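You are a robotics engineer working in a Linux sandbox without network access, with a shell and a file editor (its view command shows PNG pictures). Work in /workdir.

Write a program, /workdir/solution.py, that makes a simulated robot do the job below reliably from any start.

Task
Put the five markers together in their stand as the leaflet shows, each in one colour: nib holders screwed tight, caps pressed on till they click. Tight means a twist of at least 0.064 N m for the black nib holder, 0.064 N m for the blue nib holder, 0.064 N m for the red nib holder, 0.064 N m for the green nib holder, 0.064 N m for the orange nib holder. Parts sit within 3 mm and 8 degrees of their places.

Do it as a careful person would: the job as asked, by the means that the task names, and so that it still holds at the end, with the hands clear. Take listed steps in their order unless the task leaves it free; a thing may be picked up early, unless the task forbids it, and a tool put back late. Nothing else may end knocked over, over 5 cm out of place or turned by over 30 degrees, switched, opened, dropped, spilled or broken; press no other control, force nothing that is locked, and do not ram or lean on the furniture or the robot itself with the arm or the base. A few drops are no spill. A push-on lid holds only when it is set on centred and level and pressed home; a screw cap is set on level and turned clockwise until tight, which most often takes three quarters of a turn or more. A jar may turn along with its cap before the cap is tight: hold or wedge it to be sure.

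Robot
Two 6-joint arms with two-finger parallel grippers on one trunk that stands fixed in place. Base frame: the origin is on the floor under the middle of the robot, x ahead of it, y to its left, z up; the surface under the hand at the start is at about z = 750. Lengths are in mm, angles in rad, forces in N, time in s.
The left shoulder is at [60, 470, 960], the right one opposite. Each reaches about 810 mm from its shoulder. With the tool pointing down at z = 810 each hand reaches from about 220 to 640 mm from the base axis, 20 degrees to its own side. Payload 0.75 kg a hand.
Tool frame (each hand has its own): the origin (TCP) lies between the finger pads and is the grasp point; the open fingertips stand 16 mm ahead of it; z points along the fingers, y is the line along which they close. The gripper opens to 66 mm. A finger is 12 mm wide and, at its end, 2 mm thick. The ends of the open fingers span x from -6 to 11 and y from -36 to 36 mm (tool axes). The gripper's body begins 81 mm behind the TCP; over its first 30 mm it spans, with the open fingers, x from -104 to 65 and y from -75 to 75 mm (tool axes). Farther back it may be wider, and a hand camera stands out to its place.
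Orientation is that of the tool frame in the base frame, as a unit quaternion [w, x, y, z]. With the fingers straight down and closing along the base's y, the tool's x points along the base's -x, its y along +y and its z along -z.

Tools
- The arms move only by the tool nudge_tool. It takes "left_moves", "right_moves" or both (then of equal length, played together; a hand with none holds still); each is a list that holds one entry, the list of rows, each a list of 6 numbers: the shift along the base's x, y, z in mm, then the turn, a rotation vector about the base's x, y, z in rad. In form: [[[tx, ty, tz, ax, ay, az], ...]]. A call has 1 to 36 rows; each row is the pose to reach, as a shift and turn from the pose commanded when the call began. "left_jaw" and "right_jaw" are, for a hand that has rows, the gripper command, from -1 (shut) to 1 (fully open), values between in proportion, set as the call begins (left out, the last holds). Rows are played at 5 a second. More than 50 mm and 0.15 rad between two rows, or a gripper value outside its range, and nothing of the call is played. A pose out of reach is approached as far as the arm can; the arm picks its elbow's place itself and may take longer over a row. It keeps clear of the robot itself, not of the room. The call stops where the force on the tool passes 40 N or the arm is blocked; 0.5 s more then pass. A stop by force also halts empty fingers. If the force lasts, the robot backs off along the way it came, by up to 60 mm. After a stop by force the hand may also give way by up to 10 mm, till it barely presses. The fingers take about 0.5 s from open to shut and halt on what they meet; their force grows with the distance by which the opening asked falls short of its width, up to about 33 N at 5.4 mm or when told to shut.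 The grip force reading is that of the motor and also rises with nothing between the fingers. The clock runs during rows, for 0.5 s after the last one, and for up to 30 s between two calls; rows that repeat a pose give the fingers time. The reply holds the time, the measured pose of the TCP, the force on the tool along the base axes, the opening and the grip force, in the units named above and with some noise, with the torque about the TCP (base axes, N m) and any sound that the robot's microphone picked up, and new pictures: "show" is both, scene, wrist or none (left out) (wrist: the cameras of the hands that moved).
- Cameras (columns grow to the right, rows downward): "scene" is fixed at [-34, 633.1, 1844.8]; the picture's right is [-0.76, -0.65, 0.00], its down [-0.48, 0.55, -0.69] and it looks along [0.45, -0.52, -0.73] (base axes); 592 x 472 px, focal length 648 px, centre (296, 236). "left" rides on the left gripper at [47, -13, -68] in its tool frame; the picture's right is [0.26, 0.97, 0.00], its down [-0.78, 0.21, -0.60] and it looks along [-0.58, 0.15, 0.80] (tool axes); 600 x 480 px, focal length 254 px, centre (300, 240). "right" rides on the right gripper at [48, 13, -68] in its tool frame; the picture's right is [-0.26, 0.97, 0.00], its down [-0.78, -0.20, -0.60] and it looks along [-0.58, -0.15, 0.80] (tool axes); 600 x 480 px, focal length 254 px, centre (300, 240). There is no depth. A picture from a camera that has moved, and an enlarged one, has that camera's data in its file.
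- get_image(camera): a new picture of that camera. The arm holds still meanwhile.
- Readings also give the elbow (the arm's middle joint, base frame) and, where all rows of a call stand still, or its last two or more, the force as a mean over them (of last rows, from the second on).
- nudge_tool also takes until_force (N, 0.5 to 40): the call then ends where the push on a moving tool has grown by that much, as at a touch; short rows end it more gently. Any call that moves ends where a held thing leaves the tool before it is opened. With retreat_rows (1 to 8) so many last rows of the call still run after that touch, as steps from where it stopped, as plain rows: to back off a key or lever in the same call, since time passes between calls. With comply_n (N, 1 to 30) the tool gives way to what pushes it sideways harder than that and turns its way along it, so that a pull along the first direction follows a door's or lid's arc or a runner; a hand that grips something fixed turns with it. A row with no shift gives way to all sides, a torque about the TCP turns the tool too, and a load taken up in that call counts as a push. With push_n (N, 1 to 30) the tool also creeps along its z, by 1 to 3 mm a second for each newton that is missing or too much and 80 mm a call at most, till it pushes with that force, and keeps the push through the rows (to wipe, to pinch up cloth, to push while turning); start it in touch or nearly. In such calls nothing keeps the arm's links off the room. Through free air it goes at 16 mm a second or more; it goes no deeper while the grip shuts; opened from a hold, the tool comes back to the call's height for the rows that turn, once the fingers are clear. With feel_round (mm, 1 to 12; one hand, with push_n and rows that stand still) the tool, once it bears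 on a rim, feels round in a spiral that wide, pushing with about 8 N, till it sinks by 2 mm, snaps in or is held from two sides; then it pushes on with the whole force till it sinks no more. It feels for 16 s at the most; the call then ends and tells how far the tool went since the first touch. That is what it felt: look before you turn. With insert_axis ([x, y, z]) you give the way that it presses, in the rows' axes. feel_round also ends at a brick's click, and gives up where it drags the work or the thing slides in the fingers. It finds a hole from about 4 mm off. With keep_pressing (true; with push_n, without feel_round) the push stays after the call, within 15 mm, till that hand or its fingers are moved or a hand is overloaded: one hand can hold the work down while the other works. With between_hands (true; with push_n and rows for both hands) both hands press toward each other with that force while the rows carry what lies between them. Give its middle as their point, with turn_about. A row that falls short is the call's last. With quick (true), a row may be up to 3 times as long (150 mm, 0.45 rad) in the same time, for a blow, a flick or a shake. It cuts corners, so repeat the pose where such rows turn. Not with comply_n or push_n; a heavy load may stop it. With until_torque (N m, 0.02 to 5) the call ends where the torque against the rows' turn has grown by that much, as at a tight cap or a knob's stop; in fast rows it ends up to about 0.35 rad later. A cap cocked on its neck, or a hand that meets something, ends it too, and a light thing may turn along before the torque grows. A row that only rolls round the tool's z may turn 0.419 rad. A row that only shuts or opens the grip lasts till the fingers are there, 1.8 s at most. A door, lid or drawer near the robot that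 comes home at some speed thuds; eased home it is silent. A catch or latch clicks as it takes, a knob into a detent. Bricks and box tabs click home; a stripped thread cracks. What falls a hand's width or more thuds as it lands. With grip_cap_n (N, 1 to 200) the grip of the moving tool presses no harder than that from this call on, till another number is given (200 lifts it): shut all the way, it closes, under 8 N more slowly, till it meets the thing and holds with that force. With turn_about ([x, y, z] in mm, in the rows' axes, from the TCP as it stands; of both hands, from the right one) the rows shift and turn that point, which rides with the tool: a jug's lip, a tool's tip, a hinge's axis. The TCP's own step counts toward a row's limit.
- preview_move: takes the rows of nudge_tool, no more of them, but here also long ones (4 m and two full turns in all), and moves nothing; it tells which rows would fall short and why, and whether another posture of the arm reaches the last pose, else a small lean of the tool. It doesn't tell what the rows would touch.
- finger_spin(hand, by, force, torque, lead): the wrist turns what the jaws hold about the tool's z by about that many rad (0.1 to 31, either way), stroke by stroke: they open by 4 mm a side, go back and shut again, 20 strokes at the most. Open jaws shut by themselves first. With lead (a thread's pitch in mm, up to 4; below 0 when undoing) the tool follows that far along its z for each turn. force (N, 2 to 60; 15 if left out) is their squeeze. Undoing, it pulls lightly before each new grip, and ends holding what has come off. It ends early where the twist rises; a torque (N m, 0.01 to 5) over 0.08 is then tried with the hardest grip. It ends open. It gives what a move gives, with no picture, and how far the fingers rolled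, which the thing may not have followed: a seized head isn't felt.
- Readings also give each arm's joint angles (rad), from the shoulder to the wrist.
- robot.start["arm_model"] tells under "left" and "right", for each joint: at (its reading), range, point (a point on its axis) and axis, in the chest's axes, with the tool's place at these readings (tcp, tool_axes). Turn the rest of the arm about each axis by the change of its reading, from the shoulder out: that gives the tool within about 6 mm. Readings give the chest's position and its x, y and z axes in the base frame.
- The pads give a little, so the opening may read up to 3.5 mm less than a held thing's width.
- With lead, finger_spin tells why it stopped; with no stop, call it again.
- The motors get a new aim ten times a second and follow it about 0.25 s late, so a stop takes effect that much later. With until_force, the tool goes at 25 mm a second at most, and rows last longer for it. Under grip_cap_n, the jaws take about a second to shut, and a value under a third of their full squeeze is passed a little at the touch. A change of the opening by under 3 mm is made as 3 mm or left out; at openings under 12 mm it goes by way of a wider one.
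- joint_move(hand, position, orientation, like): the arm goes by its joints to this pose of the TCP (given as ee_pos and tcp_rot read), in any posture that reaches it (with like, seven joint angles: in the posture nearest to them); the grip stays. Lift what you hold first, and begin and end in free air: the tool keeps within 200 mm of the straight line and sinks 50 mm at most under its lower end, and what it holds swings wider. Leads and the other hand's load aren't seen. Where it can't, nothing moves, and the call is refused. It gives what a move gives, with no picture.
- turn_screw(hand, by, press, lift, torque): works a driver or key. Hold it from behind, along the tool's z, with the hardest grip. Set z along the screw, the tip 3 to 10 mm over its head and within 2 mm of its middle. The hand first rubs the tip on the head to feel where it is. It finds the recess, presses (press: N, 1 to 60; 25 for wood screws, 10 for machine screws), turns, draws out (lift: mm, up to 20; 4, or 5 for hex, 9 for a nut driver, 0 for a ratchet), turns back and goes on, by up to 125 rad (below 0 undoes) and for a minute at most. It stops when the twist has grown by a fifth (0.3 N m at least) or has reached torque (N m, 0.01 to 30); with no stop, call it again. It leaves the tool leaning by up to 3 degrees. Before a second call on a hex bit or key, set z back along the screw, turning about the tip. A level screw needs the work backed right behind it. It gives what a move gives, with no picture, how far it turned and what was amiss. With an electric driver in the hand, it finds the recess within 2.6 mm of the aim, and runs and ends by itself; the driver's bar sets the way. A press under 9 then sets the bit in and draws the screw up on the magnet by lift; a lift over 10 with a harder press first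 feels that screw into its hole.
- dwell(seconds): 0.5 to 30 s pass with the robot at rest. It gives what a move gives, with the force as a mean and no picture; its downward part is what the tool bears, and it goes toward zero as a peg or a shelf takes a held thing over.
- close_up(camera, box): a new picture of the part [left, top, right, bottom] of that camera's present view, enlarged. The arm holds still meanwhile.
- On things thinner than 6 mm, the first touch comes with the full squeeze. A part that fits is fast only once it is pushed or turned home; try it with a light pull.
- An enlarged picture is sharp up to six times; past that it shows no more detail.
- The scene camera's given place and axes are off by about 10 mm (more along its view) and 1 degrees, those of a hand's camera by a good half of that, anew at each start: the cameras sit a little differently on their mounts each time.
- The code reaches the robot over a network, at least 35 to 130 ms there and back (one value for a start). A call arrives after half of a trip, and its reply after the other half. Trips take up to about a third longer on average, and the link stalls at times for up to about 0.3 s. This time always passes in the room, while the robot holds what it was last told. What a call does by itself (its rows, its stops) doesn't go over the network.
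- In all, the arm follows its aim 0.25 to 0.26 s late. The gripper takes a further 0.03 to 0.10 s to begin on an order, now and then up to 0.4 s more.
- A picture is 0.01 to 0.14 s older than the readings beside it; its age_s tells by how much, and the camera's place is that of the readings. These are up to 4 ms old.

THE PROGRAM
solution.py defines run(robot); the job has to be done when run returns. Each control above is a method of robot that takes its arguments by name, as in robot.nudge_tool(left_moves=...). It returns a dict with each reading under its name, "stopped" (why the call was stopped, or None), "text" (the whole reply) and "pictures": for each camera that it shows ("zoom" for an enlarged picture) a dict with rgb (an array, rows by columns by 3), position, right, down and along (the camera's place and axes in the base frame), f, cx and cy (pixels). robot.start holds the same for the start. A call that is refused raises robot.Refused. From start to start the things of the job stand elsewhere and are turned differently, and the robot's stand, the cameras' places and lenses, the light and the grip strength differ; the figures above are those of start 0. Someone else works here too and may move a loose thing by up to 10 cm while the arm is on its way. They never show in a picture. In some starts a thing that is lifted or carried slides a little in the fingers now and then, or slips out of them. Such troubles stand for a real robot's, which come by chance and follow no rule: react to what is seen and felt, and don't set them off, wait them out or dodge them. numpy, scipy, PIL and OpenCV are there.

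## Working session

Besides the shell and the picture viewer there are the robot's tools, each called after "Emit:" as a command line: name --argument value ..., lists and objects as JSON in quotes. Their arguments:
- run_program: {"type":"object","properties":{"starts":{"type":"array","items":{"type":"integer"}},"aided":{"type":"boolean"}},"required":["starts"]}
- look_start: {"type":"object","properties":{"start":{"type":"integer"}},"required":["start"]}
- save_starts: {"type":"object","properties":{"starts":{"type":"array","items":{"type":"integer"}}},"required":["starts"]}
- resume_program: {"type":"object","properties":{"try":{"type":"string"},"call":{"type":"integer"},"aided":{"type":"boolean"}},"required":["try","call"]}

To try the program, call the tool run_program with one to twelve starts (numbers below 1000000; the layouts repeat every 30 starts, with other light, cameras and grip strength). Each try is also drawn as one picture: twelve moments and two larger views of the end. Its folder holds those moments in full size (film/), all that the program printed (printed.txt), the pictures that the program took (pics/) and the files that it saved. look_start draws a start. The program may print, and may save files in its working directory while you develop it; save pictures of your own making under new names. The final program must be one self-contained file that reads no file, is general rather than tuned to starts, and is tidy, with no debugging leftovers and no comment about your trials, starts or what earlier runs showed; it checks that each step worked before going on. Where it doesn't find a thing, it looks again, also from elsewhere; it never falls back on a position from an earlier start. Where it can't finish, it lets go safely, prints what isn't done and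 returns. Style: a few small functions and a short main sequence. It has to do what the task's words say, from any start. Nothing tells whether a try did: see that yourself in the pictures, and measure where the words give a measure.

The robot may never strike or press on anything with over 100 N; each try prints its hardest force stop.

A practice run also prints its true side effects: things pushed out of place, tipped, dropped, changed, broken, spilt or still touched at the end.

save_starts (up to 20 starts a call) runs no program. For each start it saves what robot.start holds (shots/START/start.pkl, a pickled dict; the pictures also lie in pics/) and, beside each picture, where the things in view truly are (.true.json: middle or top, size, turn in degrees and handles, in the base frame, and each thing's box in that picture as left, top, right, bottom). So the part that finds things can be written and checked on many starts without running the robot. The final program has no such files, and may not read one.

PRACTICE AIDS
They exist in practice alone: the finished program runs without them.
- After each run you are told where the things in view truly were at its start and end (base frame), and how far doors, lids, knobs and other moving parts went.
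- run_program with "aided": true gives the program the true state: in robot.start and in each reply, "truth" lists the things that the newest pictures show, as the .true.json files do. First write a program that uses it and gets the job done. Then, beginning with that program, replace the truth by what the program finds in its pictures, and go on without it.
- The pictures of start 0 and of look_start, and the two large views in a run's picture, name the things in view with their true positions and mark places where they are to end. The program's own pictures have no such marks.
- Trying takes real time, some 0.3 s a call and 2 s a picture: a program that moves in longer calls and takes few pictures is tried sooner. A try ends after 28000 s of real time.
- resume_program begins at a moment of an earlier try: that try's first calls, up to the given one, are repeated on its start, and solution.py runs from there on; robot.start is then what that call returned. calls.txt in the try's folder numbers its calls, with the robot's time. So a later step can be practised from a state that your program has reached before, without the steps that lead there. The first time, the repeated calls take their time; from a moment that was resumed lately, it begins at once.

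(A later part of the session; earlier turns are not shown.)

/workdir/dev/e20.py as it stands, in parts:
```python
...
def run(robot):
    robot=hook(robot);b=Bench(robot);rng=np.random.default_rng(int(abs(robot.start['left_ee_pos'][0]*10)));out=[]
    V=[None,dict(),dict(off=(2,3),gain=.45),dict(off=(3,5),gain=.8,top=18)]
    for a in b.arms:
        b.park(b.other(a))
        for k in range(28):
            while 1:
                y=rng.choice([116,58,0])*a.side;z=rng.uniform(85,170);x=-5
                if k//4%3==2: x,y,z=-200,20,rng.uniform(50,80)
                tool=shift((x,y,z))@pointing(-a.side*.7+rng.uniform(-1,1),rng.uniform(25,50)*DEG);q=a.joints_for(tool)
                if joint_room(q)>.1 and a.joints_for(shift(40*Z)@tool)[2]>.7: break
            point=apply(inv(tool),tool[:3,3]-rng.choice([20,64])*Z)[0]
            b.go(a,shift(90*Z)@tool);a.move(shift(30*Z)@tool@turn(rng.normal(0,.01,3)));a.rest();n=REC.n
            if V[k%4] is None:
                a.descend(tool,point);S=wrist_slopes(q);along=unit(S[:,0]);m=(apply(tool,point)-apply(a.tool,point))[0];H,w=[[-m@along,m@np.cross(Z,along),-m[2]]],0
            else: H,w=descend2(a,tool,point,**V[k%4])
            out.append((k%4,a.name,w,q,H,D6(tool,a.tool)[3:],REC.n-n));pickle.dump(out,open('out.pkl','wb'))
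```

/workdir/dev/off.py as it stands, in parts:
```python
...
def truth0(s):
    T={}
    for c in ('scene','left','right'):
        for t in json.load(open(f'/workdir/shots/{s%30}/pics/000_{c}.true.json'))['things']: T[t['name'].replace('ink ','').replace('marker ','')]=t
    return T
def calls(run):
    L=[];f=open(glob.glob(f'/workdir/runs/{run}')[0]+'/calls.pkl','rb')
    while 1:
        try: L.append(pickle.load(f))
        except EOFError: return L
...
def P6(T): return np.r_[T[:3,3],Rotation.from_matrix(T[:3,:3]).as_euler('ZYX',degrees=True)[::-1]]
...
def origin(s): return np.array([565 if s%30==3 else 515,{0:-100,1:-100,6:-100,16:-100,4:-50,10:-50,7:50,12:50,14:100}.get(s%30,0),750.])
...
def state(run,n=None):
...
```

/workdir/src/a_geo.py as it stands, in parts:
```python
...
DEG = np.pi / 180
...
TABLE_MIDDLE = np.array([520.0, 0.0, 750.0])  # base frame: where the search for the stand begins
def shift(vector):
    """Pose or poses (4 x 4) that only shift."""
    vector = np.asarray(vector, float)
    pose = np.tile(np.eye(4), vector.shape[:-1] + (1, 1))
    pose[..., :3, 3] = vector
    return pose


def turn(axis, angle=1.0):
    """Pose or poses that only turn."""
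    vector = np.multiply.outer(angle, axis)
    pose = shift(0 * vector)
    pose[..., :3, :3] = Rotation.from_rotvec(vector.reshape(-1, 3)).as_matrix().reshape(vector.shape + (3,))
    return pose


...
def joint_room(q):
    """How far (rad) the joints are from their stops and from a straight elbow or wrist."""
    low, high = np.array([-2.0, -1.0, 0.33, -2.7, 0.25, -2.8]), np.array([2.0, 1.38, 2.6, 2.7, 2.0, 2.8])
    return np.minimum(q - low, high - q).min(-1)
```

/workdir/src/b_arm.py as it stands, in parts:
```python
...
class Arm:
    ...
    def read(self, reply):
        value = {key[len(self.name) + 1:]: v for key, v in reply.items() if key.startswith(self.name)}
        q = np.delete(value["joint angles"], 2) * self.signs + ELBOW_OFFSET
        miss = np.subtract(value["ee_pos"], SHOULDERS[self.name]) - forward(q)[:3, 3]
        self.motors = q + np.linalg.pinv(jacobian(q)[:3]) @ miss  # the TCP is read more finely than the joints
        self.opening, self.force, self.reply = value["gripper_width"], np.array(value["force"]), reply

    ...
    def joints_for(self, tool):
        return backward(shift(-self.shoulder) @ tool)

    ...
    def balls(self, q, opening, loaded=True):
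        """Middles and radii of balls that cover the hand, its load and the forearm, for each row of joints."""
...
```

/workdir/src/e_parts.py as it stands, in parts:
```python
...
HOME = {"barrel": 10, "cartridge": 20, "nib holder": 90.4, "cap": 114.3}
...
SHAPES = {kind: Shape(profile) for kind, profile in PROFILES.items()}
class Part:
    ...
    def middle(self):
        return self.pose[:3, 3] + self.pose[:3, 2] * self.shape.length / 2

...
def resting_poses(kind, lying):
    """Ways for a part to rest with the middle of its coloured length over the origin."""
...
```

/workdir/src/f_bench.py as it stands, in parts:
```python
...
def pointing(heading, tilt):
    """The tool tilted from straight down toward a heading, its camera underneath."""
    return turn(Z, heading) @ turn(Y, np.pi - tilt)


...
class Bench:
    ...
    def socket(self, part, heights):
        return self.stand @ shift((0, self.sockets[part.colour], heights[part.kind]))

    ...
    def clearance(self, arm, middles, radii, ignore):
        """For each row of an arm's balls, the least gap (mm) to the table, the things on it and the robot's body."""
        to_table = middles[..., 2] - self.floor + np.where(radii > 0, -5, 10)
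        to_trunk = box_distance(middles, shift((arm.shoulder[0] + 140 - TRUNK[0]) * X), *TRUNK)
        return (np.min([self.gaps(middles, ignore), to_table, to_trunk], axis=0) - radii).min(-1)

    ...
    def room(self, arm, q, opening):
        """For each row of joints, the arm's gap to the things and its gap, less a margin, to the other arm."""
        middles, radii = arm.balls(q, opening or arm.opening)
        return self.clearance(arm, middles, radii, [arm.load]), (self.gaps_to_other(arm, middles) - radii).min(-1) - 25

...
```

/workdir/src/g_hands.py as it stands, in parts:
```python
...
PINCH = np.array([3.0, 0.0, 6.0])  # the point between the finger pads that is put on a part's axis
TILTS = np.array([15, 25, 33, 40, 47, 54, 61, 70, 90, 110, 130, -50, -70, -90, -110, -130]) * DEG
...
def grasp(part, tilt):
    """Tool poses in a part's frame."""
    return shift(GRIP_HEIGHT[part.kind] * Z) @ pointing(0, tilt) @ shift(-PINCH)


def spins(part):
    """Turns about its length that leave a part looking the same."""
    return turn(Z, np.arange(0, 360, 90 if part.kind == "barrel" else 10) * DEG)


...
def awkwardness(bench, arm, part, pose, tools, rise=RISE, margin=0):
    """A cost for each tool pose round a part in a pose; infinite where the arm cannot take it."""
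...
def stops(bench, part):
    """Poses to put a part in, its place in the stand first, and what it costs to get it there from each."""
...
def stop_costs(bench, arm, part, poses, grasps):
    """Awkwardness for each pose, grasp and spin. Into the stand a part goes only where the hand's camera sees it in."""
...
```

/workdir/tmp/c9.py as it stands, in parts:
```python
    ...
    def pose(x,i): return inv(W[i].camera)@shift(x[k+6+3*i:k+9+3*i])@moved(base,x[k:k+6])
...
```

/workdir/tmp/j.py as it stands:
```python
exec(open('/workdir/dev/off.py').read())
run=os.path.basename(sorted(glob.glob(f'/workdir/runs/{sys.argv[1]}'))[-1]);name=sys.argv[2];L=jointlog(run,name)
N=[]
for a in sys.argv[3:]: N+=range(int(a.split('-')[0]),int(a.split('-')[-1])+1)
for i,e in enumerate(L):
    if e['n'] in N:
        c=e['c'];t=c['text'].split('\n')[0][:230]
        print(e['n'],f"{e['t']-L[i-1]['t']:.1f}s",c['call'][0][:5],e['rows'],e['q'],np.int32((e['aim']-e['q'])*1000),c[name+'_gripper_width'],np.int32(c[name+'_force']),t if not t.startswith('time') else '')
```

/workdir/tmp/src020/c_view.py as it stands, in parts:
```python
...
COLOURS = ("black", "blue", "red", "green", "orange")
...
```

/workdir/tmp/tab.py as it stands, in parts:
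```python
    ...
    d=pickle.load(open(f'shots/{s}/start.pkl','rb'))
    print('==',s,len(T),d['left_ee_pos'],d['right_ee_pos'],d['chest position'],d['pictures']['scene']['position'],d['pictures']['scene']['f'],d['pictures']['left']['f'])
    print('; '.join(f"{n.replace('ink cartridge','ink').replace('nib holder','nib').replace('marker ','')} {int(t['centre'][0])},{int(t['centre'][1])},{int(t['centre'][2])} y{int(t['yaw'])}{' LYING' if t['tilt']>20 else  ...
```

View /workdir/tmp/m.png

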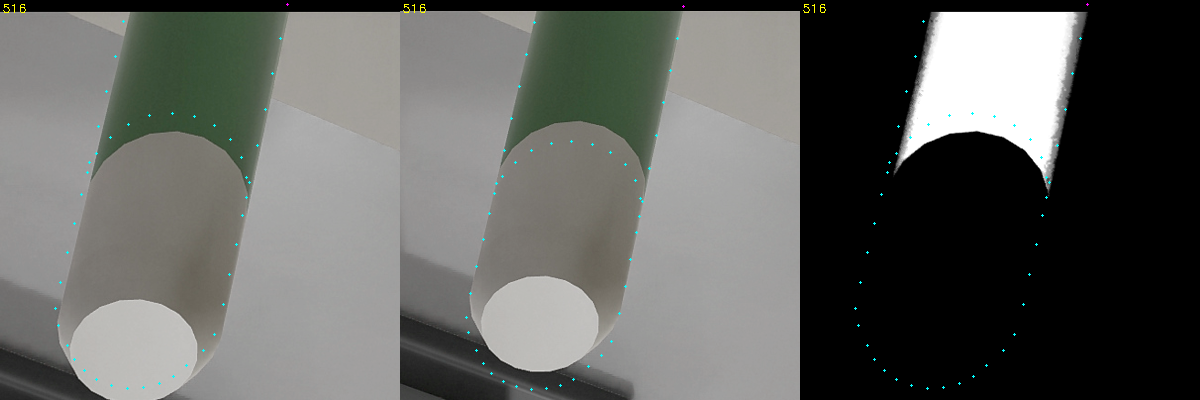

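```bash
cd /workdir && ls shots; cat > tmp/u2.py <<'E'
exec(open('/workdir/dev/off.py').read())
for s in range(20):
    T=truth0(s);o=origin(s);out=[]
    for n,t in T.items():
        if n.split(' ',1)[-1] in SHAPES:
            c=np.array(t['centre'])-o;k=n.split(' ',1)[1];foot=c[2]-SHAPES[k].length/2
            if t['tilt']>20 or foot<2.5: out.append(f"{n.split()[0][:3]}-{k[:3]}({c[0]:.0f},{c[1]:.0f}){'L%d'%t['yaw'] if t['tilt']>20 else ''}")
    print(s,o[:2],' '.join(out))
print({n:(np.int32(np.array(t['centre'])-origin(3)).tolist(),np.int32(t['size']).tolist() if 'size' in t else '') for n,t in truth0(3).items() if n.split(' ',1)[-1] not in SHAPES})
E
python tmp/u2.py; ./sm 022_start3
```

```text
0
1
10
11
12
13
14
15
16
17
18
19
2
3
4
5
6
7
8
9
0 [ 515. -100.] bla-bar(175,260) ora-bar(42,428) bla-nib(72,-177)L3 blu-nib(237,-243) red-nib(233,-321) gre-nib(-3,-190)
1 [ 515. -100.] bla-bar(174,361) ora-bar(-121,131) red-nib(177,-301) red-cap(165,-378)
2 [515.   0.] bla-bar(-75,210) ora-bar(180,331) bla-nib(86,-125) blu-nib(-129,-24) blu-cap(57,-395)L-177 red-nib(189,-326) red-cap(-128,39)
3 [565.   0.] bla-bar(-131,167) ora-bar(-38,417) bla-nib(85,-163)L-2 blu-nib(-93,-399) blu-cap(-111,-39) red-nib(107,-54) red-cap(-18,-410)
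4 [515. -50.] bla-bar(-104,431) ora-bar(202,263) bla-nib(170,-273) blu-nib(-113,30) blu-cap(-72,-403) red-nib(-3,-194) red-cap(117,-113)
5 [515.   0.] bla-bar(22,406) ora-bar(167,361) bla-nib(199,-380) red-nib(-128,-155) red-cap(10,-416)
6 [ 515. -100.] bla-bar(-121,82) ora-bar(-38,409) bla-nib(225,-392) blu-nib(111,-102) blu-cap(3,-402) red-nib(-109,-97)
7 [515.  50.] bla-bar(41,419) ora-bar(193,255) bla-nib(-77,-123) blu-nib(193,-287) blu-cap(96,-113) red-nib(-142,-105) red-cap(88,-402)L-167
8 [515.   0.] bla-bar(-128,25) ora-bar(125,428) bla-nib(-104,-45) blu-nib(-13,-399) blu-cap(-111,-141) red-nib(116,-147)L27 red-cap(-111,-198)
9 [515.   0.] bla-bar(97,116) ora-bar(-77,193) bla-nib(-111,-96) blu-nib(64,-400) red-cap(109,-147)
10 [515. -50.] bla-bar(-129,180) ora-bar(125,151) bla-nib(177,-284) blu-nib(167,-411) blu-cap(-91,-107) red-cap(92,-401)L-11
11 [515.   0.] bla-bar(238,319) ora-bar(178,278) bla-nib(-100,-92) blu-nib(-28,-182)L-4 blu-cap(-90,-174) red-nib(148,-147)L15
12 [515.  50.] bla-bar(-9,418) ora-bar(213,264) bla-nib(-114,-12) blu-cap(40,-196) red-nib(85,-104)
13 [515.   0.] bla-bar(221,320) ora-bar(94,161) bla-nib(-124,-6) blu-nib(-131,-402) blu-cap(-100,-76) red-nib(-108,-166) red-cap(3,-413)
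14 [515. 100.] bla-bar(174,392) ora-bar(63,417) bla-nib(-133,-151) blu-nib(-130,-408) blu-cap(165,-278) red-nib(108,-142) red-cap(207,-327)
15 [515.   0.] bla-bar(-119,40) ora-bar(48,194) bla-nib(17,-183)L2 blu-nib(96,-132) blu-cap(-65,-400) red-nib(28,-390) red-cap(80,-206)L3
16 [ 515. -100.] bla-bar(-35,414) ora-bar(160,297) bla-nib(268,-281) blu-nib(113,-143) blu-cap(-61,-412) red-nib(203,-293) red-cap(-132,13)
17 [515.   0.] bla-bar(165,384) ora-bar(116,132) bla-nib(46,-415) blu-nib(-77,-47) blu-cap(-3,-408) red-nib(246,-368) red-cap(-137,-195)
18 [515.   0.] bla-bar(-139,428) ora-bar(111,125) bla-nib(79,-141) blu-nib(-120,23) blu-cap(-21,-392) red-nib(34,-411) red-cap(159,-293)
19 [515.   0.] bla-bar(199,263) ora-bar(-88,48) bla-nib(200,-323) blu-nib(-16,-403) red-nib(-137,37) red-cap(246,-310)
{}
#### 022_start3
[683] == red nib holder 
[683] ! FAILED red nib holder
[683] == blue nib holder 
[717] ! REACH row 2 (row 2: the arm is stretched; short by 21.0 mm and 0.03 rad)
[717] ! TROUBLE a pose was out of reach
[1096] == orange nib holder 
[1096] ! FAILED orange nib holder
[1264] == red nib holder 
[1264] ! FAILED red nib holder
[1264] == orange nib holder 
[1264] ! FAILED orange nib holder
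[1265] == END t 2222 wall 2478 cpu 82
```

```bash
cd /workdir && ls runs/022_start3* runs/022_start3*/film
```

```text
runs/022_start3:
calls.pkl
calls.txt
film
film.png
fits
log.txt
pics
printed.txt
solution.py
states
views

runs/022_start3/film:
00_0s.png
01_54s.png
02_111s.png
03_185s.png
04_315s.png
05_490s.png
06_791s.png
07_978s.png
08_1210s.png
09_1488s.png
10_1831s.png
11_2223s.png
```

```bash
cd /workdir && cat > tmp/u3.py <<'E'
exec(open('/workdir/dev/off.py').read())
b=state('022_start3',683)
print([a.shoulder for a in b.arms])
for n in ('red nib holder','orange nib holder'):
    p=[p for p in b.all if str(p)==n][0];print(n,P6(p.pose))
    poses,onward=stops(b,p);print(onward)
    G=spins(p)@grasp(p,TILTS)[:,None]
    for a in b.arms:
        print(a.name,'pick',awkwardness(b,a,p,p.pose,p.pose@G).min(1))
        print(' put',stop_costs(b,a,p,poses,G[:,0]).min(2)[0])
        q=a.joints_for(p.pose@G);r=a.joints_for(shift(60*Z)@p.pose@G)
        room=np.minimum(joint_room(q),joint_room(r));print(' room',room.max(1)[:8])
        for t in range(8):
            g=room[t]>0
            if g.any():
                M,R=a.balls(q[t][g],p.opening,False);print('  ',round(TILTS[t]/DEG),b.clearance(a,M,R,[p]),q[t][g][:,2])
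E
python tmp/u3.py; ./lg 022_start3 | sed -n '/== blue nib/,/TROUBLE/p'
```

```text
[array([-518.  ,  473.25,  208.09]), array([-506.27, -475.45,  209.66])]
red nib holder [108.08 -53.88  -0.04  -0.12  -0.56   0.  ]
[ 0.    4.15  8.31  7.21  7.34  8.51 14.34  8.7   7.33  7.51]
left pick [inf inf inf inf inf inf inf inf inf inf inf inf inf inf inf inf]
 put [ inf  inf  inf 2.18 1.32 1.29 1.43 1.64  inf  inf  inf  inf  inf  inf  inf  inf]
 room [-0.33 -0.33 -0.33 -0.33 -0.33 -0.33 -0.33 -0.33]
right pick [inf inf inf inf inf inf inf inf inf inf inf inf inf inf inf inf]
 put [ inf  inf  inf 1.7  1.24 1.21 1.36 1.54  inf  inf  inf  inf  inf  inf  inf  inf]
 room [-0.33 -0.33 -0.33 -0.33 -0.12 -0.05 -0.06 -0.05]
orange nib holder [ 108.42 -109.53    1.24   -0.13   -0.08    0.  ]
[ 0.    3.11  7.91 14.25 10.74 14.19 14.15 14.19  7.02  7.06]
left pick [inf inf inf inf inf inf inf inf inf inf inf inf inf inf inf inf]
 put [inf inf inf inf inf inf inf inf inf inf inf inf inf inf inf inf]
 room [-0.33 -0.33 -0.33 -0.33 -0.33 -0.33 -0.33 -0.33]
right pick [inf inf inf inf inf inf inf inf inf inf inf inf inf inf inf inf]
 put [2.71 0.65 0.58 0.68 0.74 0.86 1.01 1.21  inf  inf  inf  inf  inf  inf  inf  inf]
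 room [-0.33 -0.33 -0.33  0.01  0.06  0.05  0.05  0.06]
   40 [-5.71] [0.51]
   47 [-31.54 -22.17 -17.18 -21.17 -18.82] [0.57 0.67 0.7  0.68 0.59]
   54 [-37.78 -15.27] [0.71 0.72]
   61 [-42.24 -18.82] [0.79 0.81]
   70 [-31.63 -30.83 -28.08 -28.04] [0.84 0.94 0.94 0.86]
[683] == blue nib holder t 1154 wall 1151 cpu 60
[683] grasp right tilt 47 q [-0.2 0.9 1.6 1. 1.1 -2.4] cost [1.3] [-91.2 -398.8 1.9]
[686] #113 sighting 0.83 like 0.68 [0.6 1.1 -0.6 -0. -0.2 0. ]
[689] #114 sighting 0.84 like 0.74 [0. -0.1 0.1 0. 0. -0. ]
[696] lower 6 [0.1 0.3 -0.3] [-0.1 -0.1 0. ] 
[698] stop final [0. 58. 96.] q [0.8 1.3 0.5 0.1 0.6 -0.1] cost [4.2] open 20.5
[704] #115 fit_mouth 0.61 like 0.79 [0.1 -0.2 -0. -0.4 -0.2 -0.8] [0.5 -1.4 1.6] [0.5 0.2 1.5]
[704] #116 fit_load 0.76 like 0.69 [1.4 -1.3 1. 0.7 -1.5 0.1]
[708] lower 3 [0.2 -0.7 -2. ] [-0.9 0.5 -0.5] 
[710] lower 2 [-0.5 0.9 0.9] [-0.7 0.3 -0.3] 
[713] lower 3 [-1.2 0.8 -0.6] [-0.7 0.3 -0.1] 
[716] stroke left tilt 40 deg 67.5 cost 1.5
[717] ! REACH row 2 (row 2: the arm is stretched; short by 21.0 mm and 0.03 rad)
[717] ! TROUBLE a pose was out of reach
```

View /workdir/runs/022_start3/film/11_2223s.png

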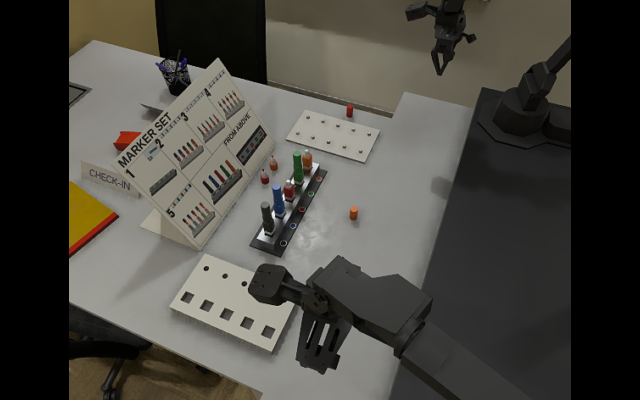

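```bash
cd /workdir && cat > tmp/u4.py <<'E'
exec(open('/workdir/dev/off.py').read())
def ideal(x0,y0):
    b=state('022_start3',683);b.parts=[];b.boxes=b.boxes[:1];b.stand=np.eye(4)
    for a in b.arms: a.errors=np.zeros(15);a.errors[6:9]=TABLE_MIDDLE-(x0,y0,750);a.load=None
    return b
def fill(b,kinds):
    for k in kinds:
        for c in COLOURS:
            p=Part(k,c,None);p.pose=b.socket(p,HOME);b.parts.append(p)
def best(b,p):
    G=spins(p)@grasp(p,TILTS)[:,None];return min(awkwardness(b,a,p,p.pose,p.pose@G).min() for a in b.arms)
if __name__=='__main__':
  import pickle
  m=pickle.load(open('shots/0/start.pkl','rb'))['arm_model']['right'];print([j['range'] for j in (m['joints'] if 'joints' in m else m)])
  for x0,y0 in ((565,0),(515,100),(515,0)):
    rows={}
    for kinds,kind,ly in (((),'nib holder',0),(('barrel','cartridge'),'nib holder',0),(('barrel','nib holder','cap'),'cap',0),((),'nib holder',1),(('barrel','nib holder'),'nib holder',1)):
        b=ideal(x0,y0);fill(b,kinds);b.arms=b.arms[1:]
        for x in (130,115,100,85,70):
            s=''
            for y in range(40,-221,-20):
                p=Part(kind,'red',shift((x,y,0))@resting_poses(kind,ly)[6*ly]);c=best(b,p)
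                s+=' ' if norm((x+x0-60,y+y0+470))>750 else '#' if c>99 else str(min(9,int(c)))
            rows[x]=rows.get(x,'')+s+' | '
    print(x0,y0);[print(f'{x:4}',r) for x,r in rows.items()]
E
python tmp/u4.py
```

```text
Traceback (most recent call last):
  File "/workdir/tmp/u4.py", line 14, in <module>
    m=pickle.load(open('shots/0/start.pkl','rb'))['arm_model']['right'];print([j['range'] for j in (m['joints'] if 'joints' in m else m)])
                                                                               ~^^^^^^^^^
TypeError: string indices must be integers, not 'str'
```

```bash
cd /workdir && python - <<'E'
import pickle
m=pickle.load(open('shots/0/start.pkl','rb'))['arm_model']['right'];print(str(m)[:1200])
E
sed -i '/m=pickle.load/d' tmp/u4.py; python tmp/u4.py
```

```text
{'at': [0.91368, 0.32027, 0.0, 1.20829, 0.00209, 1.63066, 0.90897], 'range': [[-3.05433, 3.05433], [-1.81514, 1.22173], [0.0, 0.0], [0.03491, 3.10669], [-3.05433, 3.05433], [-1.8326, 2.19911], [-3.05433, 3.05433]], 'point': [[60.0, -470.0, -48.1], [60.0, -470.0, 0.0], [60.0, -470.0, 0.0], [152.2, -350.5, 266.0], [274.3, -192.3, 274.4], [335.3, -113.2, 278.7], [334.0, -114.5, 173.9]], 'axis': [[0.0, 0.0, 1.0], [-0.7917, 0.6109, 0.0], [0.0, 0.0, 0.0], [-0.7917, 0.6109, 0.0], [0.6103, 0.791, 0.0422], [-0.7918, 0.6108, 0.0021], [-0.0125, -0.0127, -0.9998]], 'slides': [False, False, False, False, False, False, False], 'tcp': [332.9, -115.7, 78.9], 'tool_axes': [[-0.9999, -0.004, 0.0117], [-0.0042, 0.9999, -0.0127], [-0.0117, -0.0127, -0.9999]]}
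565 0
 130       ##721111 |       ###31111 |       ##421111 |       ######## |       ######## | 
 115      ##7211111 |      ####21111 |      ###821110 |      #######44 |      #######44 | 
 100     ###8211111 |     ####521111 |     ####421100 |     ######4333 |     ######4333 | 
  85    ####3211111 |    #####311111 |    #####311000 |    #####543322 |    ######63322 | 
  70   ####43221111 |   ######521111 |   ######311100 |   ######653222 |   #######54222 | 
515 100
 130         #32111 |         #32111 |         #21111 |         #####4 |         #####4 | 
 115        #421111 |        ##21111 |        ##21110 |        #####43 |        #####43 | 
 100       ##311111 |       ##621111 |       ##411100 |       #####432 |       #####432 | 
  85      ##4211111 |      ###311111 |      ###211000 |      #####4322 |      #####4322 | 
  70     ###7321111 |     ####521111 |     ####311100 |     #####53222 |     #####53222 | 
515 0
 130    #7321111111 |    #9322111111 |    ##321110000 |    #####433222 |    #####433222 | 
 115   ##7321111111 |   ####32111111 |   ###332110000 |   #####4332222 |   ######732222 | 
 100  ###6311111111 |  ####952111111 |  #####52110000 |  #####43222222 |  ######4322222 | 
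  85 ####3221111100 | #######2111100 | #######2110000 | #####432222111 | #######3222111 | 
  70 ###32221111110 | ######83111110 | ######52111000 | ####6553332111 | #######4332111 | 
```

```bash
cd /workdir && cat > tmp/u5.py <<'E'
exec(open('/workdir/tmp/u4.py').read().split("if __name__")[0])
b=ideal(565,0);a=b.arms[1];p=Part('nib holder','red',shift((108,-54,0)))
for t in (44,47,50,54,58,61,70):
    for h in (14,24,34):
        T=p.pose@turn(Z,h*DEG)@grasp(p,t*DEG);q=a.joints_for(T);M,R=a.balls(q[None],p.opening,False)
        print(t,h,q,a.joints_for(shift(60*Z)@T)[1:5],b.clearance(a,M,R,[p]))
E
python tmp/u5.py; cat > tmp/u6.py <<'E'
exec(open('/workdir/dev/off.py').read())
seen=set()
for d in sorted(glob.glob('runs/*'))[::-1]:
    s=int(d.split('start')[1].split('_')[0])%30
    if s in seen or not glob.glob(d+'/states/*'): continue
    try: b=state(d[5:])
    except Exception as e: continue
    seen.add(s);print(d[5:],len(b.parts),' '.join(f"{p.colour[:3]}-{p.kind[:3]}({p.middle[0]:.0f},{p.middle[1]:.0f}){'' if p.upright else 'L'}" for p in b.parts if p.pose[2,3]<3 and p.kind!='cartridge' or not p.upright))
E
python tmp/u6.py
```

```text
44 14 [ 0.68  1.64  0.   -0.41  0.82  0.61] [ 1.54  0.   -0.38  0.91] [-13.16]
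44 24 [ 0.64  1.57  0.14 -0.24  0.69  0.35] [ 1.45  0.19 -0.22  0.76] [-13.6]
44 34 [ 0.6   1.52  0.24 -0.    0.61  0.01] [ 1.41  0.27 -0.    0.69] [-13.6]
47 14 [ 0.68  1.64  0.03 -0.47  0.76  0.66] [ 1.47  0.17 -0.45  0.78] [-18.73]
47 24 [ 0.64  1.49  0.33 -0.32  0.53  0.43] [ 1.37  0.37 -0.28  0.61] [-18.73]
47 34 [ 0.6   1.46  0.39 -0.01  0.47  0.01] [ 1.35  0.42 -0.    0.55] [-18.73]
50 14 [ 0.69  1.53  0.28 -0.62  0.6   0.83] [ 1.4   0.34 -0.56  0.66] [-23.92]
50 24 [ 0.64  1.45  0.44 -0.43  0.42  0.54] [ 1.33  0.48 -0.36  0.5 ] [-23.92]
50 34 [ 0.6   1.43  0.49 -0.01  0.35  0.01] [ 1.31  0.52 -0.01  0.44] [-23.92]
54 14 [ 0.69  1.48  0.41 -0.83  0.5   1.04] [ 1.35  0.47 -0.74  0.55] [-30.93]
54 24 [ 0.65  1.42  0.54 -0.65  0.31  0.76] [ 1.29  0.59 -0.53  0.37] [-30.93]
54 34 [ 0.6   1.4   0.58 -0.01  0.21  0.02] [ 1.28  0.63 -0.01  0.29] [-30.93]
58 14 [ 0.7   1.46  0.5  -1.08  0.44  1.29] [ 1.33  0.56 -0.96  0.47] [-38.01]
58 24 [ 0.65  1.41  0.62 -1.04  0.23  1.15] [ 1.28  0.67 -0.8   0.27] [-38.01]
58 34 [ 0.6   1.39  0.65 -0.04  0.09  0.04] [ 1.26  0.71 -0.02  0.16] [-34.48]
61 14 [ 0.7   1.46  0.54 -1.29  0.42  1.5 ] [ 1.32  0.62 -1.15  0.44] [-43.35]
61 24 [ 0.65  1.4   0.66 -1.45  0.21  1.56] [ 1.27  0.72 -1.12  0.23] [-41.31]
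61 34 [ 0.6   1.39  0.7  -2.55  0.01  2.55] [ 1.25  0.76 -0.05  0.07] [-34.67]
70 14 [ 0.71  1.47  0.62 -1.85  0.46  2.05] [ 1.32  0.72 -1.74  0.45] [-29.68]
70 24 [ 0.66  1.42  0.73 -2.35  0.32  2.46] [ 1.27  0.82 -2.19  0.28] [-29.68]
70 34 [ 0.6   1.4   0.77 -3.13  0.26  3.13] [ 1.26  0.85 -3.12  0.19] [-29.68]
022_start8 20 bla-bar(-129,25) blu-bar(98,340) ora-bar(123,429) bla-nib(-105,-45) blu-nib(-14,-399) red-nib(116,-148)L gre-nib(98,-101) ora-nib(-103,-415) blu-cap(-112,-142) red-cap(-111,-198)
022_start7 20 bla-bar(41,420) ora-bar(193,256) bla-nib(-77,-124) blu-nib(193,-287) red-nib(-142,-105) ora-nib(-132,73) blu-cap(96,-114) red-cap(87,-402)L ora-cap(-32,-188)
022_start3 20 bla-bar(-131,168) ora-bar(-37,419) bla-nib(85,-163)L blu-nib(-91,-399) red-nib(108,-54) ora-nib(108,-109) blu-cap(-111,-39) red-cap(-16,-410) ora-cap(-110,-106)
022_start2 20 bla-bar(-75,211) ora-bar(180,332) bla-nib(86,-125) blu-nib(-129,-23) red-nib(189,-326) gre-nib(-10,-438) ora-nib(-56,-394) blu-cap(56,-395)L red-cap(-128,39) ora-cap(-131,-423)
022_start15 19 bla-bar(-119,40) ora-bar(48,195) blu-nib(97,-132) red-nib(29,-390) gre-nib(-110,-434) blu-cap(-64,-400) red-cap(80,-206)L ora-cap(208,-284)
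022_start13 20 bla-bar(219,320) blu-bar(98,340) ora-bar(94,161) bla-nib(-124,-6) blu-nib(-131,-402) red-nib(-108,-167) gre-nib(214,-284) ora-nib(161,-351) blu-cap(-100,-76) red-cap(3,-413) ora-cap(160,-405)
022_start11 20 bla-bar(238,319) ora-bar(178,279) bla-nib(-100,-93) blu-nib(-27,-182)L red-nib(149,-146)L gre-nib(93,-108) ora-nib(-84,-408) blu-cap(-89,-173) ora-cap(195,-353)
022_start0 20 bla-bar(176,261) ora-bar(42,429) bla-nib(72,-177)L blu-nib(237,-243) red-nib(233,-320) gre-nib(-3,-191) blu-cap(37,-417) ora-cap(-89,-83)
020_start5 20 bla-bar(23,406) ora-bar(167,360) bla-nib(198,-381) red-nib(-128,-156) gre-nib(38,-188) ora-nib(-106,-51) red-cap(9,-416) ora-cap(109,-124)
```

```bash
cd /workdir && cat > tmp/u5.py <<'E'
exec(open('/workdir/tmp/u4.py').read().split("if __name__")[0])
for kinds in ((),('barrel','cartridge')):
  b=ideal(565,0);fill(b,kinds);a=b.arms[1]
  for xy in ((108,-54),(108,-109)):
    p=Part('nib holder','red',shift((*xy,0)))
    for gh in (17,22,36,50):
      for back in (0,6):
        t,h=[g.ravel() for g in np.meshgrid(np.arange(25,73,2.),np.arange(-40,100,3.))]
        T=p.pose@shift(gh*Z)@pointing(h*DEG,t*DEG)@shift(-PINCH-back*Z);q=a.joints_for(T);M,R=a.balls(q,p.opening,False)
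        c=b.clearance(a,M,R,[p]);r=np.minimum(joint_room(q),joint_room(a.joints_for(shift(60*Z)@T)));i=np.argmax(np.minimum(c,r*200))
        print(len(kinds),xy,gh,back,t[i],h[i],q[i],f'{c[i]:.0f} {r[i]:.2f}')
E
python tmp/u5.py
```

```text
0 (108, -54) 17 0 59.0 53.0 [ 0.5   1.45  0.54  1.16  0.4  -1.35] -15 -0.07
0 (108, -54) 17 6 57.0 56.0 [ 0.48  1.45  0.51  1.06  0.47 -1.29] -13 -0.07
0 (108, -54) 22 0 57.0 53.0 [ 0.5   1.44  0.51  1.    0.42 -1.2 ] -14 -0.06
0 (108, -54) 22 6 47.0 41.0 [ 0.57  1.42  0.45  0.24  0.47 -0.32] -10 -0.04
0 (108, -54) 36 0 49.0 35.0 [ 0.59  1.4   0.48  0.03  0.41 -0.04] -3 -0.02
0 (108, -54) 36 6 49.0 29.0 [ 0.62  1.36  0.53 -0.22  0.4   0.28] 1 0.02
0 (108, -54) 50 0 51.0 35.0 [ 0.59  1.35  0.54  0.04  0.36 -0.05] 7 0.03
0 (108, -54) 50 6 51.0 29.0 [ 0.62  1.32  0.59 -0.26  0.35  0.32] 11 0.06
0 (108, -109) 17 0 49.0 50.0 [ 0.44  1.34  0.67  0.8   0.45 -1.04] 7 0.04
0 (108, -109) 17 6 47.0 50.0 [ 0.44  1.32  0.68  0.72  0.48 -0.96] 11 0.06
0 (108, -109) 22 0 51.0 53.0 [ 0.43  1.33  0.68  0.93  0.48 -1.2 ] 9 0.05
0 (108, -109) 22 6 49.0 53.0 [ 0.43  1.31  0.68  0.84  0.51 -1.12] 13 0.07
0 (108, -109) 36 0 53.0 53.0 [ 0.42  1.3   0.72  1.02  0.47 -1.28] 16 0.08
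0 (108, -109) 36 6 51.0 53.0 [ 0.42  1.28  0.73  0.93  0.49 -1.2 ] 21 0.10
0 (108, -109) 50 0 47.0 47.0 [ 0.46  1.26  0.68  0.59  0.48 -0.79] 23 0.12
0 (108, -109) 50 6 45.0 44.0 [ 0.47  1.24  0.7   0.46  0.48 -0.63] 28 0.14
2 (108, -54) 17 0 59.0 53.0 [ 0.5   1.45  0.54  1.16  0.4  -1.35] -15 -0.07
2 (108, -54) 17 6 57.0 56.0 [ 0.48  1.45  0.51  1.06  0.47 -1.29] -13 -0.07
2 (108, -54) 22 0 57.0 53.0 [ 0.5   1.44  0.51  1.    0.42 -1.2 ] -14 -0.06
2 (108, -54) 22 6 55.0 56.0 [ 0.49  1.44  0.48  0.93  0.5  -1.16] -13 -0.06
2 (108, -54) 36 0 55.0 53.0 [ 0.5   1.42  0.49  0.85  0.46 -1.05] -9 -0.04
2 (108, -54) 36 6 53.0 53.0 [ 0.5   1.4   0.5   0.78  0.49 -0.98] -5 -0.02
2 (108, -54) 50 0 57.0 53.0 [ 0.5   1.38  0.55  0.95  0.44 -1.14] -2 0.00
2 (108, -54) 50 6 55.0 56.0 [ 0.49  1.38  0.51  0.88  0.52 -1.11] 0 0.00
2 (108, -109) 17 0 37.0 32.0 [ 0.53  1.39  0.45  0.03  0.65 -0.05] -3 -0.01
2 (108, -109) 17 6 55.0 62.0 [ 0.37  1.38  0.63  1.12  0.63 -1.49] -1 -0.00
2 (108, -109) 22 0 37.0 35.0 [ 0.52  1.39  0.45  0.09  0.67 -0.15] 1 -0.01
2 (108, -109) 22 6 55.0 62.0 [ 0.37  1.37  0.63  1.12  0.63 -1.48] 5 0.01
2 (108, -109) 36 0 59.0 62.0 [ 0.37  1.36  0.66  1.25  0.63 -1.6 ] 5 0.02
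2 (108, -109) 36 6 59.0 62.0 [ 0.37  1.33  0.7   1.27  0.63 -1.63] 10 0.05
2 (108, -109) 50 0 59.0 62.0 [ 0.37  1.33  0.67  1.23  0.64 -1.57] 12 0.05
2 (108, -109) 50 6 59.0 62.0 [ 0.37  1.3   0.71  1.25  0.64 -1.6 ] 16 0.08
```

```bash
cd /workdir && python tmp/j.py 022_start3 right 704-720 | cut -c1-200; python - <<'E'
exec(open('/workdir/dev/off.py').read())
C=calls('022_start3')
for n in (716,717):
    c=C[n];print(n,c['call'][0],[k for k in c['call'][1]],np.array([v for k,v in c['call'][1].items() if 'moves' in k][0][0])[:4]);print(c['text'][:300])
for r,n in (('022_start2',1253),('022_start13',1139),('022_start15',970)):
    C=calls(r)
    for c in C:
        if 'other arm' in c['text']: print(r,c['n'],[k for k in c['call'][1]],c['text'][:250].replace('\n',' '),c['left_ee_pos'],c['right_ee_pos'])
E
```

```text
705 1.3s nudge 3 [ 0.81  1.32  0.26 -0.01  0.8  -0.11] [  6  13 -34 -24  16  20] 20.5 [-4 -4  2] 
706 0.8s nudge 1 [ 0.81  1.31  0.29 -0.01  0.79 -0.11] [  7   6 -28 -24  12  20] 20.5 [5 5 3] 
707 0.7s nudge 1 [ 0.82  1.31  0.3  -0.01  0.78 -0.11] [  8   3 -19 -23   9  20] 20.5 [5 3 3] 
708 0.8s nudge 1 [ 0.82  1.31  0.32 -0.01  0.76 -0.1 ] [  8   0 -20 -23   7  19] 20.5 [7 5 2] 
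709 0.8s nudge 1 [ 0.82  1.31  0.32 -0.01  0.76 -0.1 ] [  6   2 -18 -23   5  18] 20.5 [-2 -4  3] 
710 0.7s nudge 1 [ 0.82  1.31  0.32 -0.01  0.75 -0.1 ] [  6   3 -18 -24   7  20] 20.5 [-2 -1  2] 
711 0.8s nudge 1 [ 0.82  1.31  0.34 -0.01  0.74 -0.11] [  5   6 -18 -26   3  26] 20.5 [2 3 2] 
712 0.9s nudge 1 [ 0.82  1.32  0.34 -0.01  0.73 -0.11] [  4   2 -12 -27   0  24] 20.5 [-6 -4  3] 
713 0.9s nudge 1 [ 0.82  1.31  0.35 -0.01  0.72 -0.11] [  3   6 -22 -25   6  23] 20.5 [4 6 3] 
714 1.2s nudge 2 [ 0.82  1.31  0.36 -0.    0.71 -0.11] [  5  11 -20 -27   7  25] 20.5 [0 0 5] 
715 1.2s nudge 3 [ 0.82  1.32  0.37 -0.02  0.7  -0.1 ] [  5  -9 -28 -28  14  21] 37.4 [14 16  0] 
716 1.9s nudge 7 [ 0.82  1.36  0.07 -0.03  0.95 -0.08] [  4 -27  21 -22 -13  15] 37.4 [-3 -3  0] 
717 1.5s nudge 21 [ 0.82  1.34  0.05 -0.04  0.96 -0.07] [0 0 0 0 0 0] 37.4 [ 2  2 -5] 
718 1.0s dwell 0 [ 0.82  1.34  0.05 -0.04  0.96 -0.07] [0 0 1 0 0 0] 37.4 [ 3  2 -4] 
719 1.1s dwell 0 [ 0.82  1.34  0.05 -0.04  0.96 -0.07] [0 0 1 0 1 0] 37.4 [ 3  2 -6] 
720 1.8s joint 0 [ 0.81  0.64  0.96 -0.01  1.07  0.  ] [   7  699 -914  -37 -110  -71] 37.4 [13 15  1] 
716 nudge_tool ['right_moves'] [[ 2.18  0.02 20.42  0.01 -0.01 -0.01]
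 [ 2.27 -0.32 32.43  0.01 -0.01 -0.01]
 [ 2.37 -0.67 44.44  0.01 -0.01 -0.02]
 [ 1.49 -2.12 35.26 -0.01  0.01 -0.02]]
time: 1200.8
left_ee_pos: [453.1, 262.4, 958.7]
left_tcp_rot: [-0.136, -0.439, 0.673, -0.579]
left_force: [2.2, -0.4, -0.9]
left_moment: [0.08, -0.01, -0.01]
left_gripper_width: 66.0
left_grasp_force: 0.1
left_joint angles: [0.086, 0.232, 0.0, 2.169, 1.684, 1.065, 0.014]
left_elbow: [186.8, 459.1, 1
717 nudge_tool ['right_moves'] [[  2.95   1.86  39.26   0.04  -0.04  -0.01]
 [  2.62   1.5   68.65   0.07  -0.07  -0.01]
 [  7.9  -25.66  80.3    0.04  -0.01  -0.06]
 [  8.97 -52.75  94.47   0.02   0.03  -0.11]]
time: 1202.3
left_ee_pos: [453.1, 262.4, 958.8]
left_tcp_rot: [-0.136, -0.439, 0.673, -0.579]
left_force: [2.7, -1.5, -1.8]
left_moment: [0.1, 0.02, -0.06]
left_gripper_width: 66.0
left_grasp_force: 0.1
left_joint angles: [0.086, 0.232, 0.0, 2.169, 1.684, 1.065, 0.014]
left_elbow: [186.8, 459.1, 123
022_start2 1253 ['right_moves', 'until_torque'] time: 2347.5 left_ee_pos: [365.7, -115.7, 942.0] left_tcp_rot: [0.302, 0.745, 0.324, 0.499] left_force: [-0.6, -0.8, 0.8] left_moment: [-0.04, 0.0, 0.05] left_gripper_width: 65.9 left_grasp_force: 0.0 left_joint angles: [1.363, 0.976, 0.0, 0.841, -1. [365.7, -115.7, 942.0] [511.2, -116.4, 865.3]
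022_start2 1255 ['left_moves'] time: 2349.4 left_ee_pos: [365.7, -115.7, 942.1] left_tcp_rot: [0.302, 0.745, 0.324, 0.499] left_force: [-0.1, -0.9, -0.3] left_moment: [0.0, -0.03, 0.05] left_gripper_width: 65.9 left_grasp_force: 0.0 left_joint angles: [1.363, 0.976, 0.0, 0.841, -1 [365.7, -115.7, 942.1] [511.3, -116.4, 865.3]
022_start13 1139 ['right_moves', 'until_torque'] time: 2101.5 left_ee_pos: [353.9, -91.6, 944.5] left_tcp_rot: [0.336, 0.633, 0.614, 0.33] left_force: [0.7, -3.8, -0.4] left_moment: [0.02, 0.03, 0.07] left_gripper_width: 65.8 left_grasp_force: 0.1 left_joint angles: [1.346, 0.92, 0.0, 0.78, -0.993, [353.9, -91.6, 944.5] [516.3, -114.2, 869.0]
022_start13 1144 ['left_moves'] time: 2108.6 left_ee_pos: [354.4, -92.2, 973.9] left_tcp_rot: [0.353, 0.625, 0.619, 0.32] left_force: [0.1, -1.6, -7.4] left_moment: [-0.01, -0.03, 0.0] left_gripper_width: 65.8 left_grasp_force: 0.0 left_joint angles: [1.344, 0.874, 0.0, 0.775, -0.9 [354.4, -92.2, 973.9] [512.9, -116.0, 894.8]
022_start15 970 ['right_moves', 'until_torque'] time: 1747.8 left_ee_pos: [357.5, -51.9, 936.1] left_tcp_rot: [0.231, 0.782, 0.284, 0.504] left_force: [0.2, 1.4, -0.2] left_moment: [0.0, 0.0, -0.08] left_gripper_width: 66.0 left_grasp_force: 0.1 left_joint angles: [1.349, 0.749, 0.0, 1.257, -1.311 [357.5, -51.9, 936.1] [508.2, -41.7, 872.4]
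022_start15 972 ['left_moves'] time: 1749.8 left_ee_pos: [357.5, -51.9, 936.1] left_tcp_rot: [0.231, 0.782, 0.284, 0.504] left_force: [-0.9, 0.5, 0.4] left_moment: [0.01, -0.04, -0.06] left_gripper_width: 66.0 left_grasp_force: 0.1 left_joint angles: [1.349, 0.749, 0.0, 1.257, -1. [357.5, -51.9, 936.1] [508.2, -41.6, 872.4]
022_start15 1255 ['right_moves', 'until_torque'] time: 2331.7 left_ee_pos: [369.6, -110.8, 926.4] left_tcp_rot: [0.281, 0.755, 0.346, 0.48] left_force: [-0.6, 0.5, 0.1] left_moment: [0.0, -0.06, 0.02] left_gripper_width: 66.0 left_grasp_force: 0.1 left_joint angles: [1.351, 0.997, 0.0, 0.81, -1.241 [369.6, -110.8, 926.4] [509.9, -98.8, 873.3]
022_start15 1257 ['left_moves'] time: 2333.8 left_ee_pos: [369.7, -110.7, 926.4] left_tcp_rot: [0.281, 0.755, 0.346, 0.48] left_force: [0.1, -0.4, -0.6] left_moment: [0.0, -0.05, 0.02] left_gripper_width: 66.0 left_grasp_force: 0.0 left_joint angles: [1.351, 0.997, 0.0, 0.81, -1.24 [369.7, -110.7, 926.4] [510.1, -98.8, 873.3]
```

```bash
cd /workdir && ./lg 022_start11 | sed -n '/== red nib/,/stop /p' | cut -c1-150; python tmp/j.py 022_start11 right 689-703 | cut -c1-200; ./lg 022_start0 | sed -n '/== blue barrel/,/TROUBLE/p' | cut -c1-150;  ./lg 022_start0 | sed -n '/== green cart/,/found/p' | cut -c1-150
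```

```text
[651] == red nib holder t 1054 wall 1031 cpu 44
[651] grasp right tilt 130 q [0.4 1.3 0.6 0.4 0.7 -1.7] cost [4.1] [149.9 -171.8 18.8] axis[-0.1 0.9 -0.3]
[654] #110 sighting 0.70 like 0.74 [-0. -0. -0.3 0. -0. -0.1]
[657] #111 sighting 0.63 like 0.73 [-0.1 0.3 -0.4 0.1 -0. -0.1]
[665] lower 7 [0.6 0.5 0.4] [-0.2 0.2 -0. ] 
[667] stop RELAY [-188.9 -12.9 11.6] axis[0. 1. 0.] q [0.9 0.9 1.5 1.2 0.4 -1.7] cost [1.3] open 21.8
690 1.3s nudge 0 [ 0.39 -0.13  1.81 -0.02  1.45  0.38] [ 13  14   1 -15  -9  16] 37.6 [0 0 1] 
691 0.7s nudge 0 [ 0.39 -0.13  1.81 -0.02  1.45  0.38] [ 13  14   1 -15  -9  16] 37.6 [1 0 0] 
692 0.8s nudge 0 [ 0.39 -0.13  1.81 -0.02  1.45  0.38] [ 13  14   1 -15  -9  16] 37.6 [0 0 2] 
693 0.7s nudge 0 [ 0.39 -0.13  1.81 -0.02  1.45  0.38] [ 13  14   1 -15  -9  16] 37.6 [0 1 1] 
694 0.7s nudge 0 [ 0.39 -0.13  1.81 -0.02  1.45  0.38] [ 13  14   1 -15  -9  16] 37.6 [0 0 0] 
695 0.8s nudge 0 [ 0.39 -0.13  1.81 -0.02  1.45  0.38] [ 13  14   1 -15  -9  16] 37.6 [0 0 1] 
696 0.7s nudge 0 [ 0.39 -0.13  1.81 -0.02  1.45  0.38] [ 13  14   1 -15  -9  16] 37.6 [1 0 0] 
697 0.8s nudge 0 [ 0.39 -0.13  1.81 -0.02  1.45  0.38] [ 13  14   1 -15  -9  16] 37.6 [1 0 0] 
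698 0.7s nudge 0 [ 0.39 -0.13  1.81 -0.02  1.45  0.38] [ 13  14   1 -15  -9  16] 37.6 [1 0 1] 
699 0.8s nudge 0 [ 0.39 -0.13  1.81 -0.02  1.45  0.38] [ 13  14   1 -15  -9  16] 37.6 [0 0 0] 
700 0.8s nudge 0 [ 0.39 -0.13  1.81 -0.02  1.45  0.38] [ 13  14   1 -15  -9  16] 37.6 [0 1 0] 
701 1.0s dwell 0 [ 0.39 -0.13  1.81 -0.02  1.45  0.38] [ 13  14   1 -15  -9  16] 37.6 [0 0 0] 
702 1.8s nudge 0 [ 0.39 -0.13  1.81 -0.02  1.45  0.38] [ 13  14   1 -15  -9  16] 37.6 [0 0 1] 
703 1.0s dwell 0 [ 0.39 -0.13  1.81 -0.02  1.45  0.38] [ 13  14   1 -15  -9  16] 37.6 [-1  1  0] 
[211] == blue barrel t 421 wall 392 cpu 24
[211] grasp left tilt 47 q [-0.1 1.2 0.8 -0.9 1.2 1.8] cost [1.3] [99.4 340.6 3.4]
[214] #14 sighting 0.83 like 0.69 [-0.2 1.2 -0.6 0.3 -0.1 1.1]
[217] #15 sighting 0.78 like 0.73 [-0.1 -0.2 0.1 -0.1 0. -0.4]
[223] lower 5 [-0.5 0.5 0.5] [-0.1 0.4 0.4] 
[225] stop final [0. 58. 10.] q [-0.7 1.3 0.6 -0.8 0.9 1.3] cost [2.4] open 21.2
[231] #16 fit_mouth 0.63 [0. 0. -0. 0. -0. 0.] [0.2 0.6 0.5] [0. 0. -0.1]
[231] #17 fit_load 0.70 like 0.67 [-0.3 0.6 1.5 0.1 0.2 -1.6]
[237] lower 5 [-0.4 0.6 -1.9] [0.5 0.7 0.5] 
[238] lower 1 [-0. 0.2 -0.7] [0.5 0.6 0.4] 
[242] lower 4 [1.3 -3.5 13.1] [-0.9 0.7 1. ] ! BLOCKED [2.6 0.3 13.1]
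[242] ! TROUBLE it did not go in
[560] == green cartridge t 954 wall 915 cpu 42
[560] grasp left tilt 33 q [-0.4 0.8 1.3 -0.7 0.8 1.4] cost [0.8] [-5.1 260.6 3.8]
[563] #70 sighting 0.92 like 0.44 [0.7 0.2 0. -0. -0.1 0. ]
[566] #71 sighting 0.92 like 0.58 [0.2 -0.2 0.1 -0.2 -0.1 0. ]
[573] lower 6 [-0. -0. -0.2] [-0. 0.1 -0.1] 
[575] stop RELAY [-182.9 102.8 0. ] q [-0.9 0.8 1.3 -0.7 0.8 1.5] cost [0.5] open 10.1
[583] #72 fit_load 0.10 like 0.35 [0. -0. 0.1 0. -0.2 -0. ]
[583] #73 fit_load 0.03 like 0.22 [0. 0.2 0.1 0.8 -0.7 0. ]
[583] #74 fit_load 0.07 like 0.36 [0. -0. -0.4 -0.2 0. -0. ]
[583] #75 fit_load 0.24 like 0.33 [3.5 3.1 0.4 2.3 -2.6 0.4]
[583] #76 fit_load 0.90 like 0.45 [-3.4 -0.4 -2.4 1.2 1.8 0.5]
[589] lower 5 [0.9 0.9 0.9] [-0.2 0.2 0.7] 
[592] grasp right tilt 25 q [0.9 0.8 1.3 0.5 0.8 -1.1] cost [0.5] [-182.9 102.8 0. ]
[596] #77 sighting 0.16 like 0.26 [-0.8 -0.9 0.4 -0.2 -0. -0. ]
[596] ! TROUBLE it is not where it was
[599] ! search green cartridge
[625] cand green cartridge 2s 0.59 [-167.1 165.4 6.2] axis[-0.2 -1. -0. ]
[635] #78 sighting 0.60 like 0.78 [-0. 1.6 0. -0.5 0.1 -0. ]
[635] #79 sighting 0.92 like 0.87 [-0.3 1.2 0.8 -0.8 0.2 -0.3]
[635] ! found [-185.9 90.8 6.1] axis[0.2 1. -0. ]
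```

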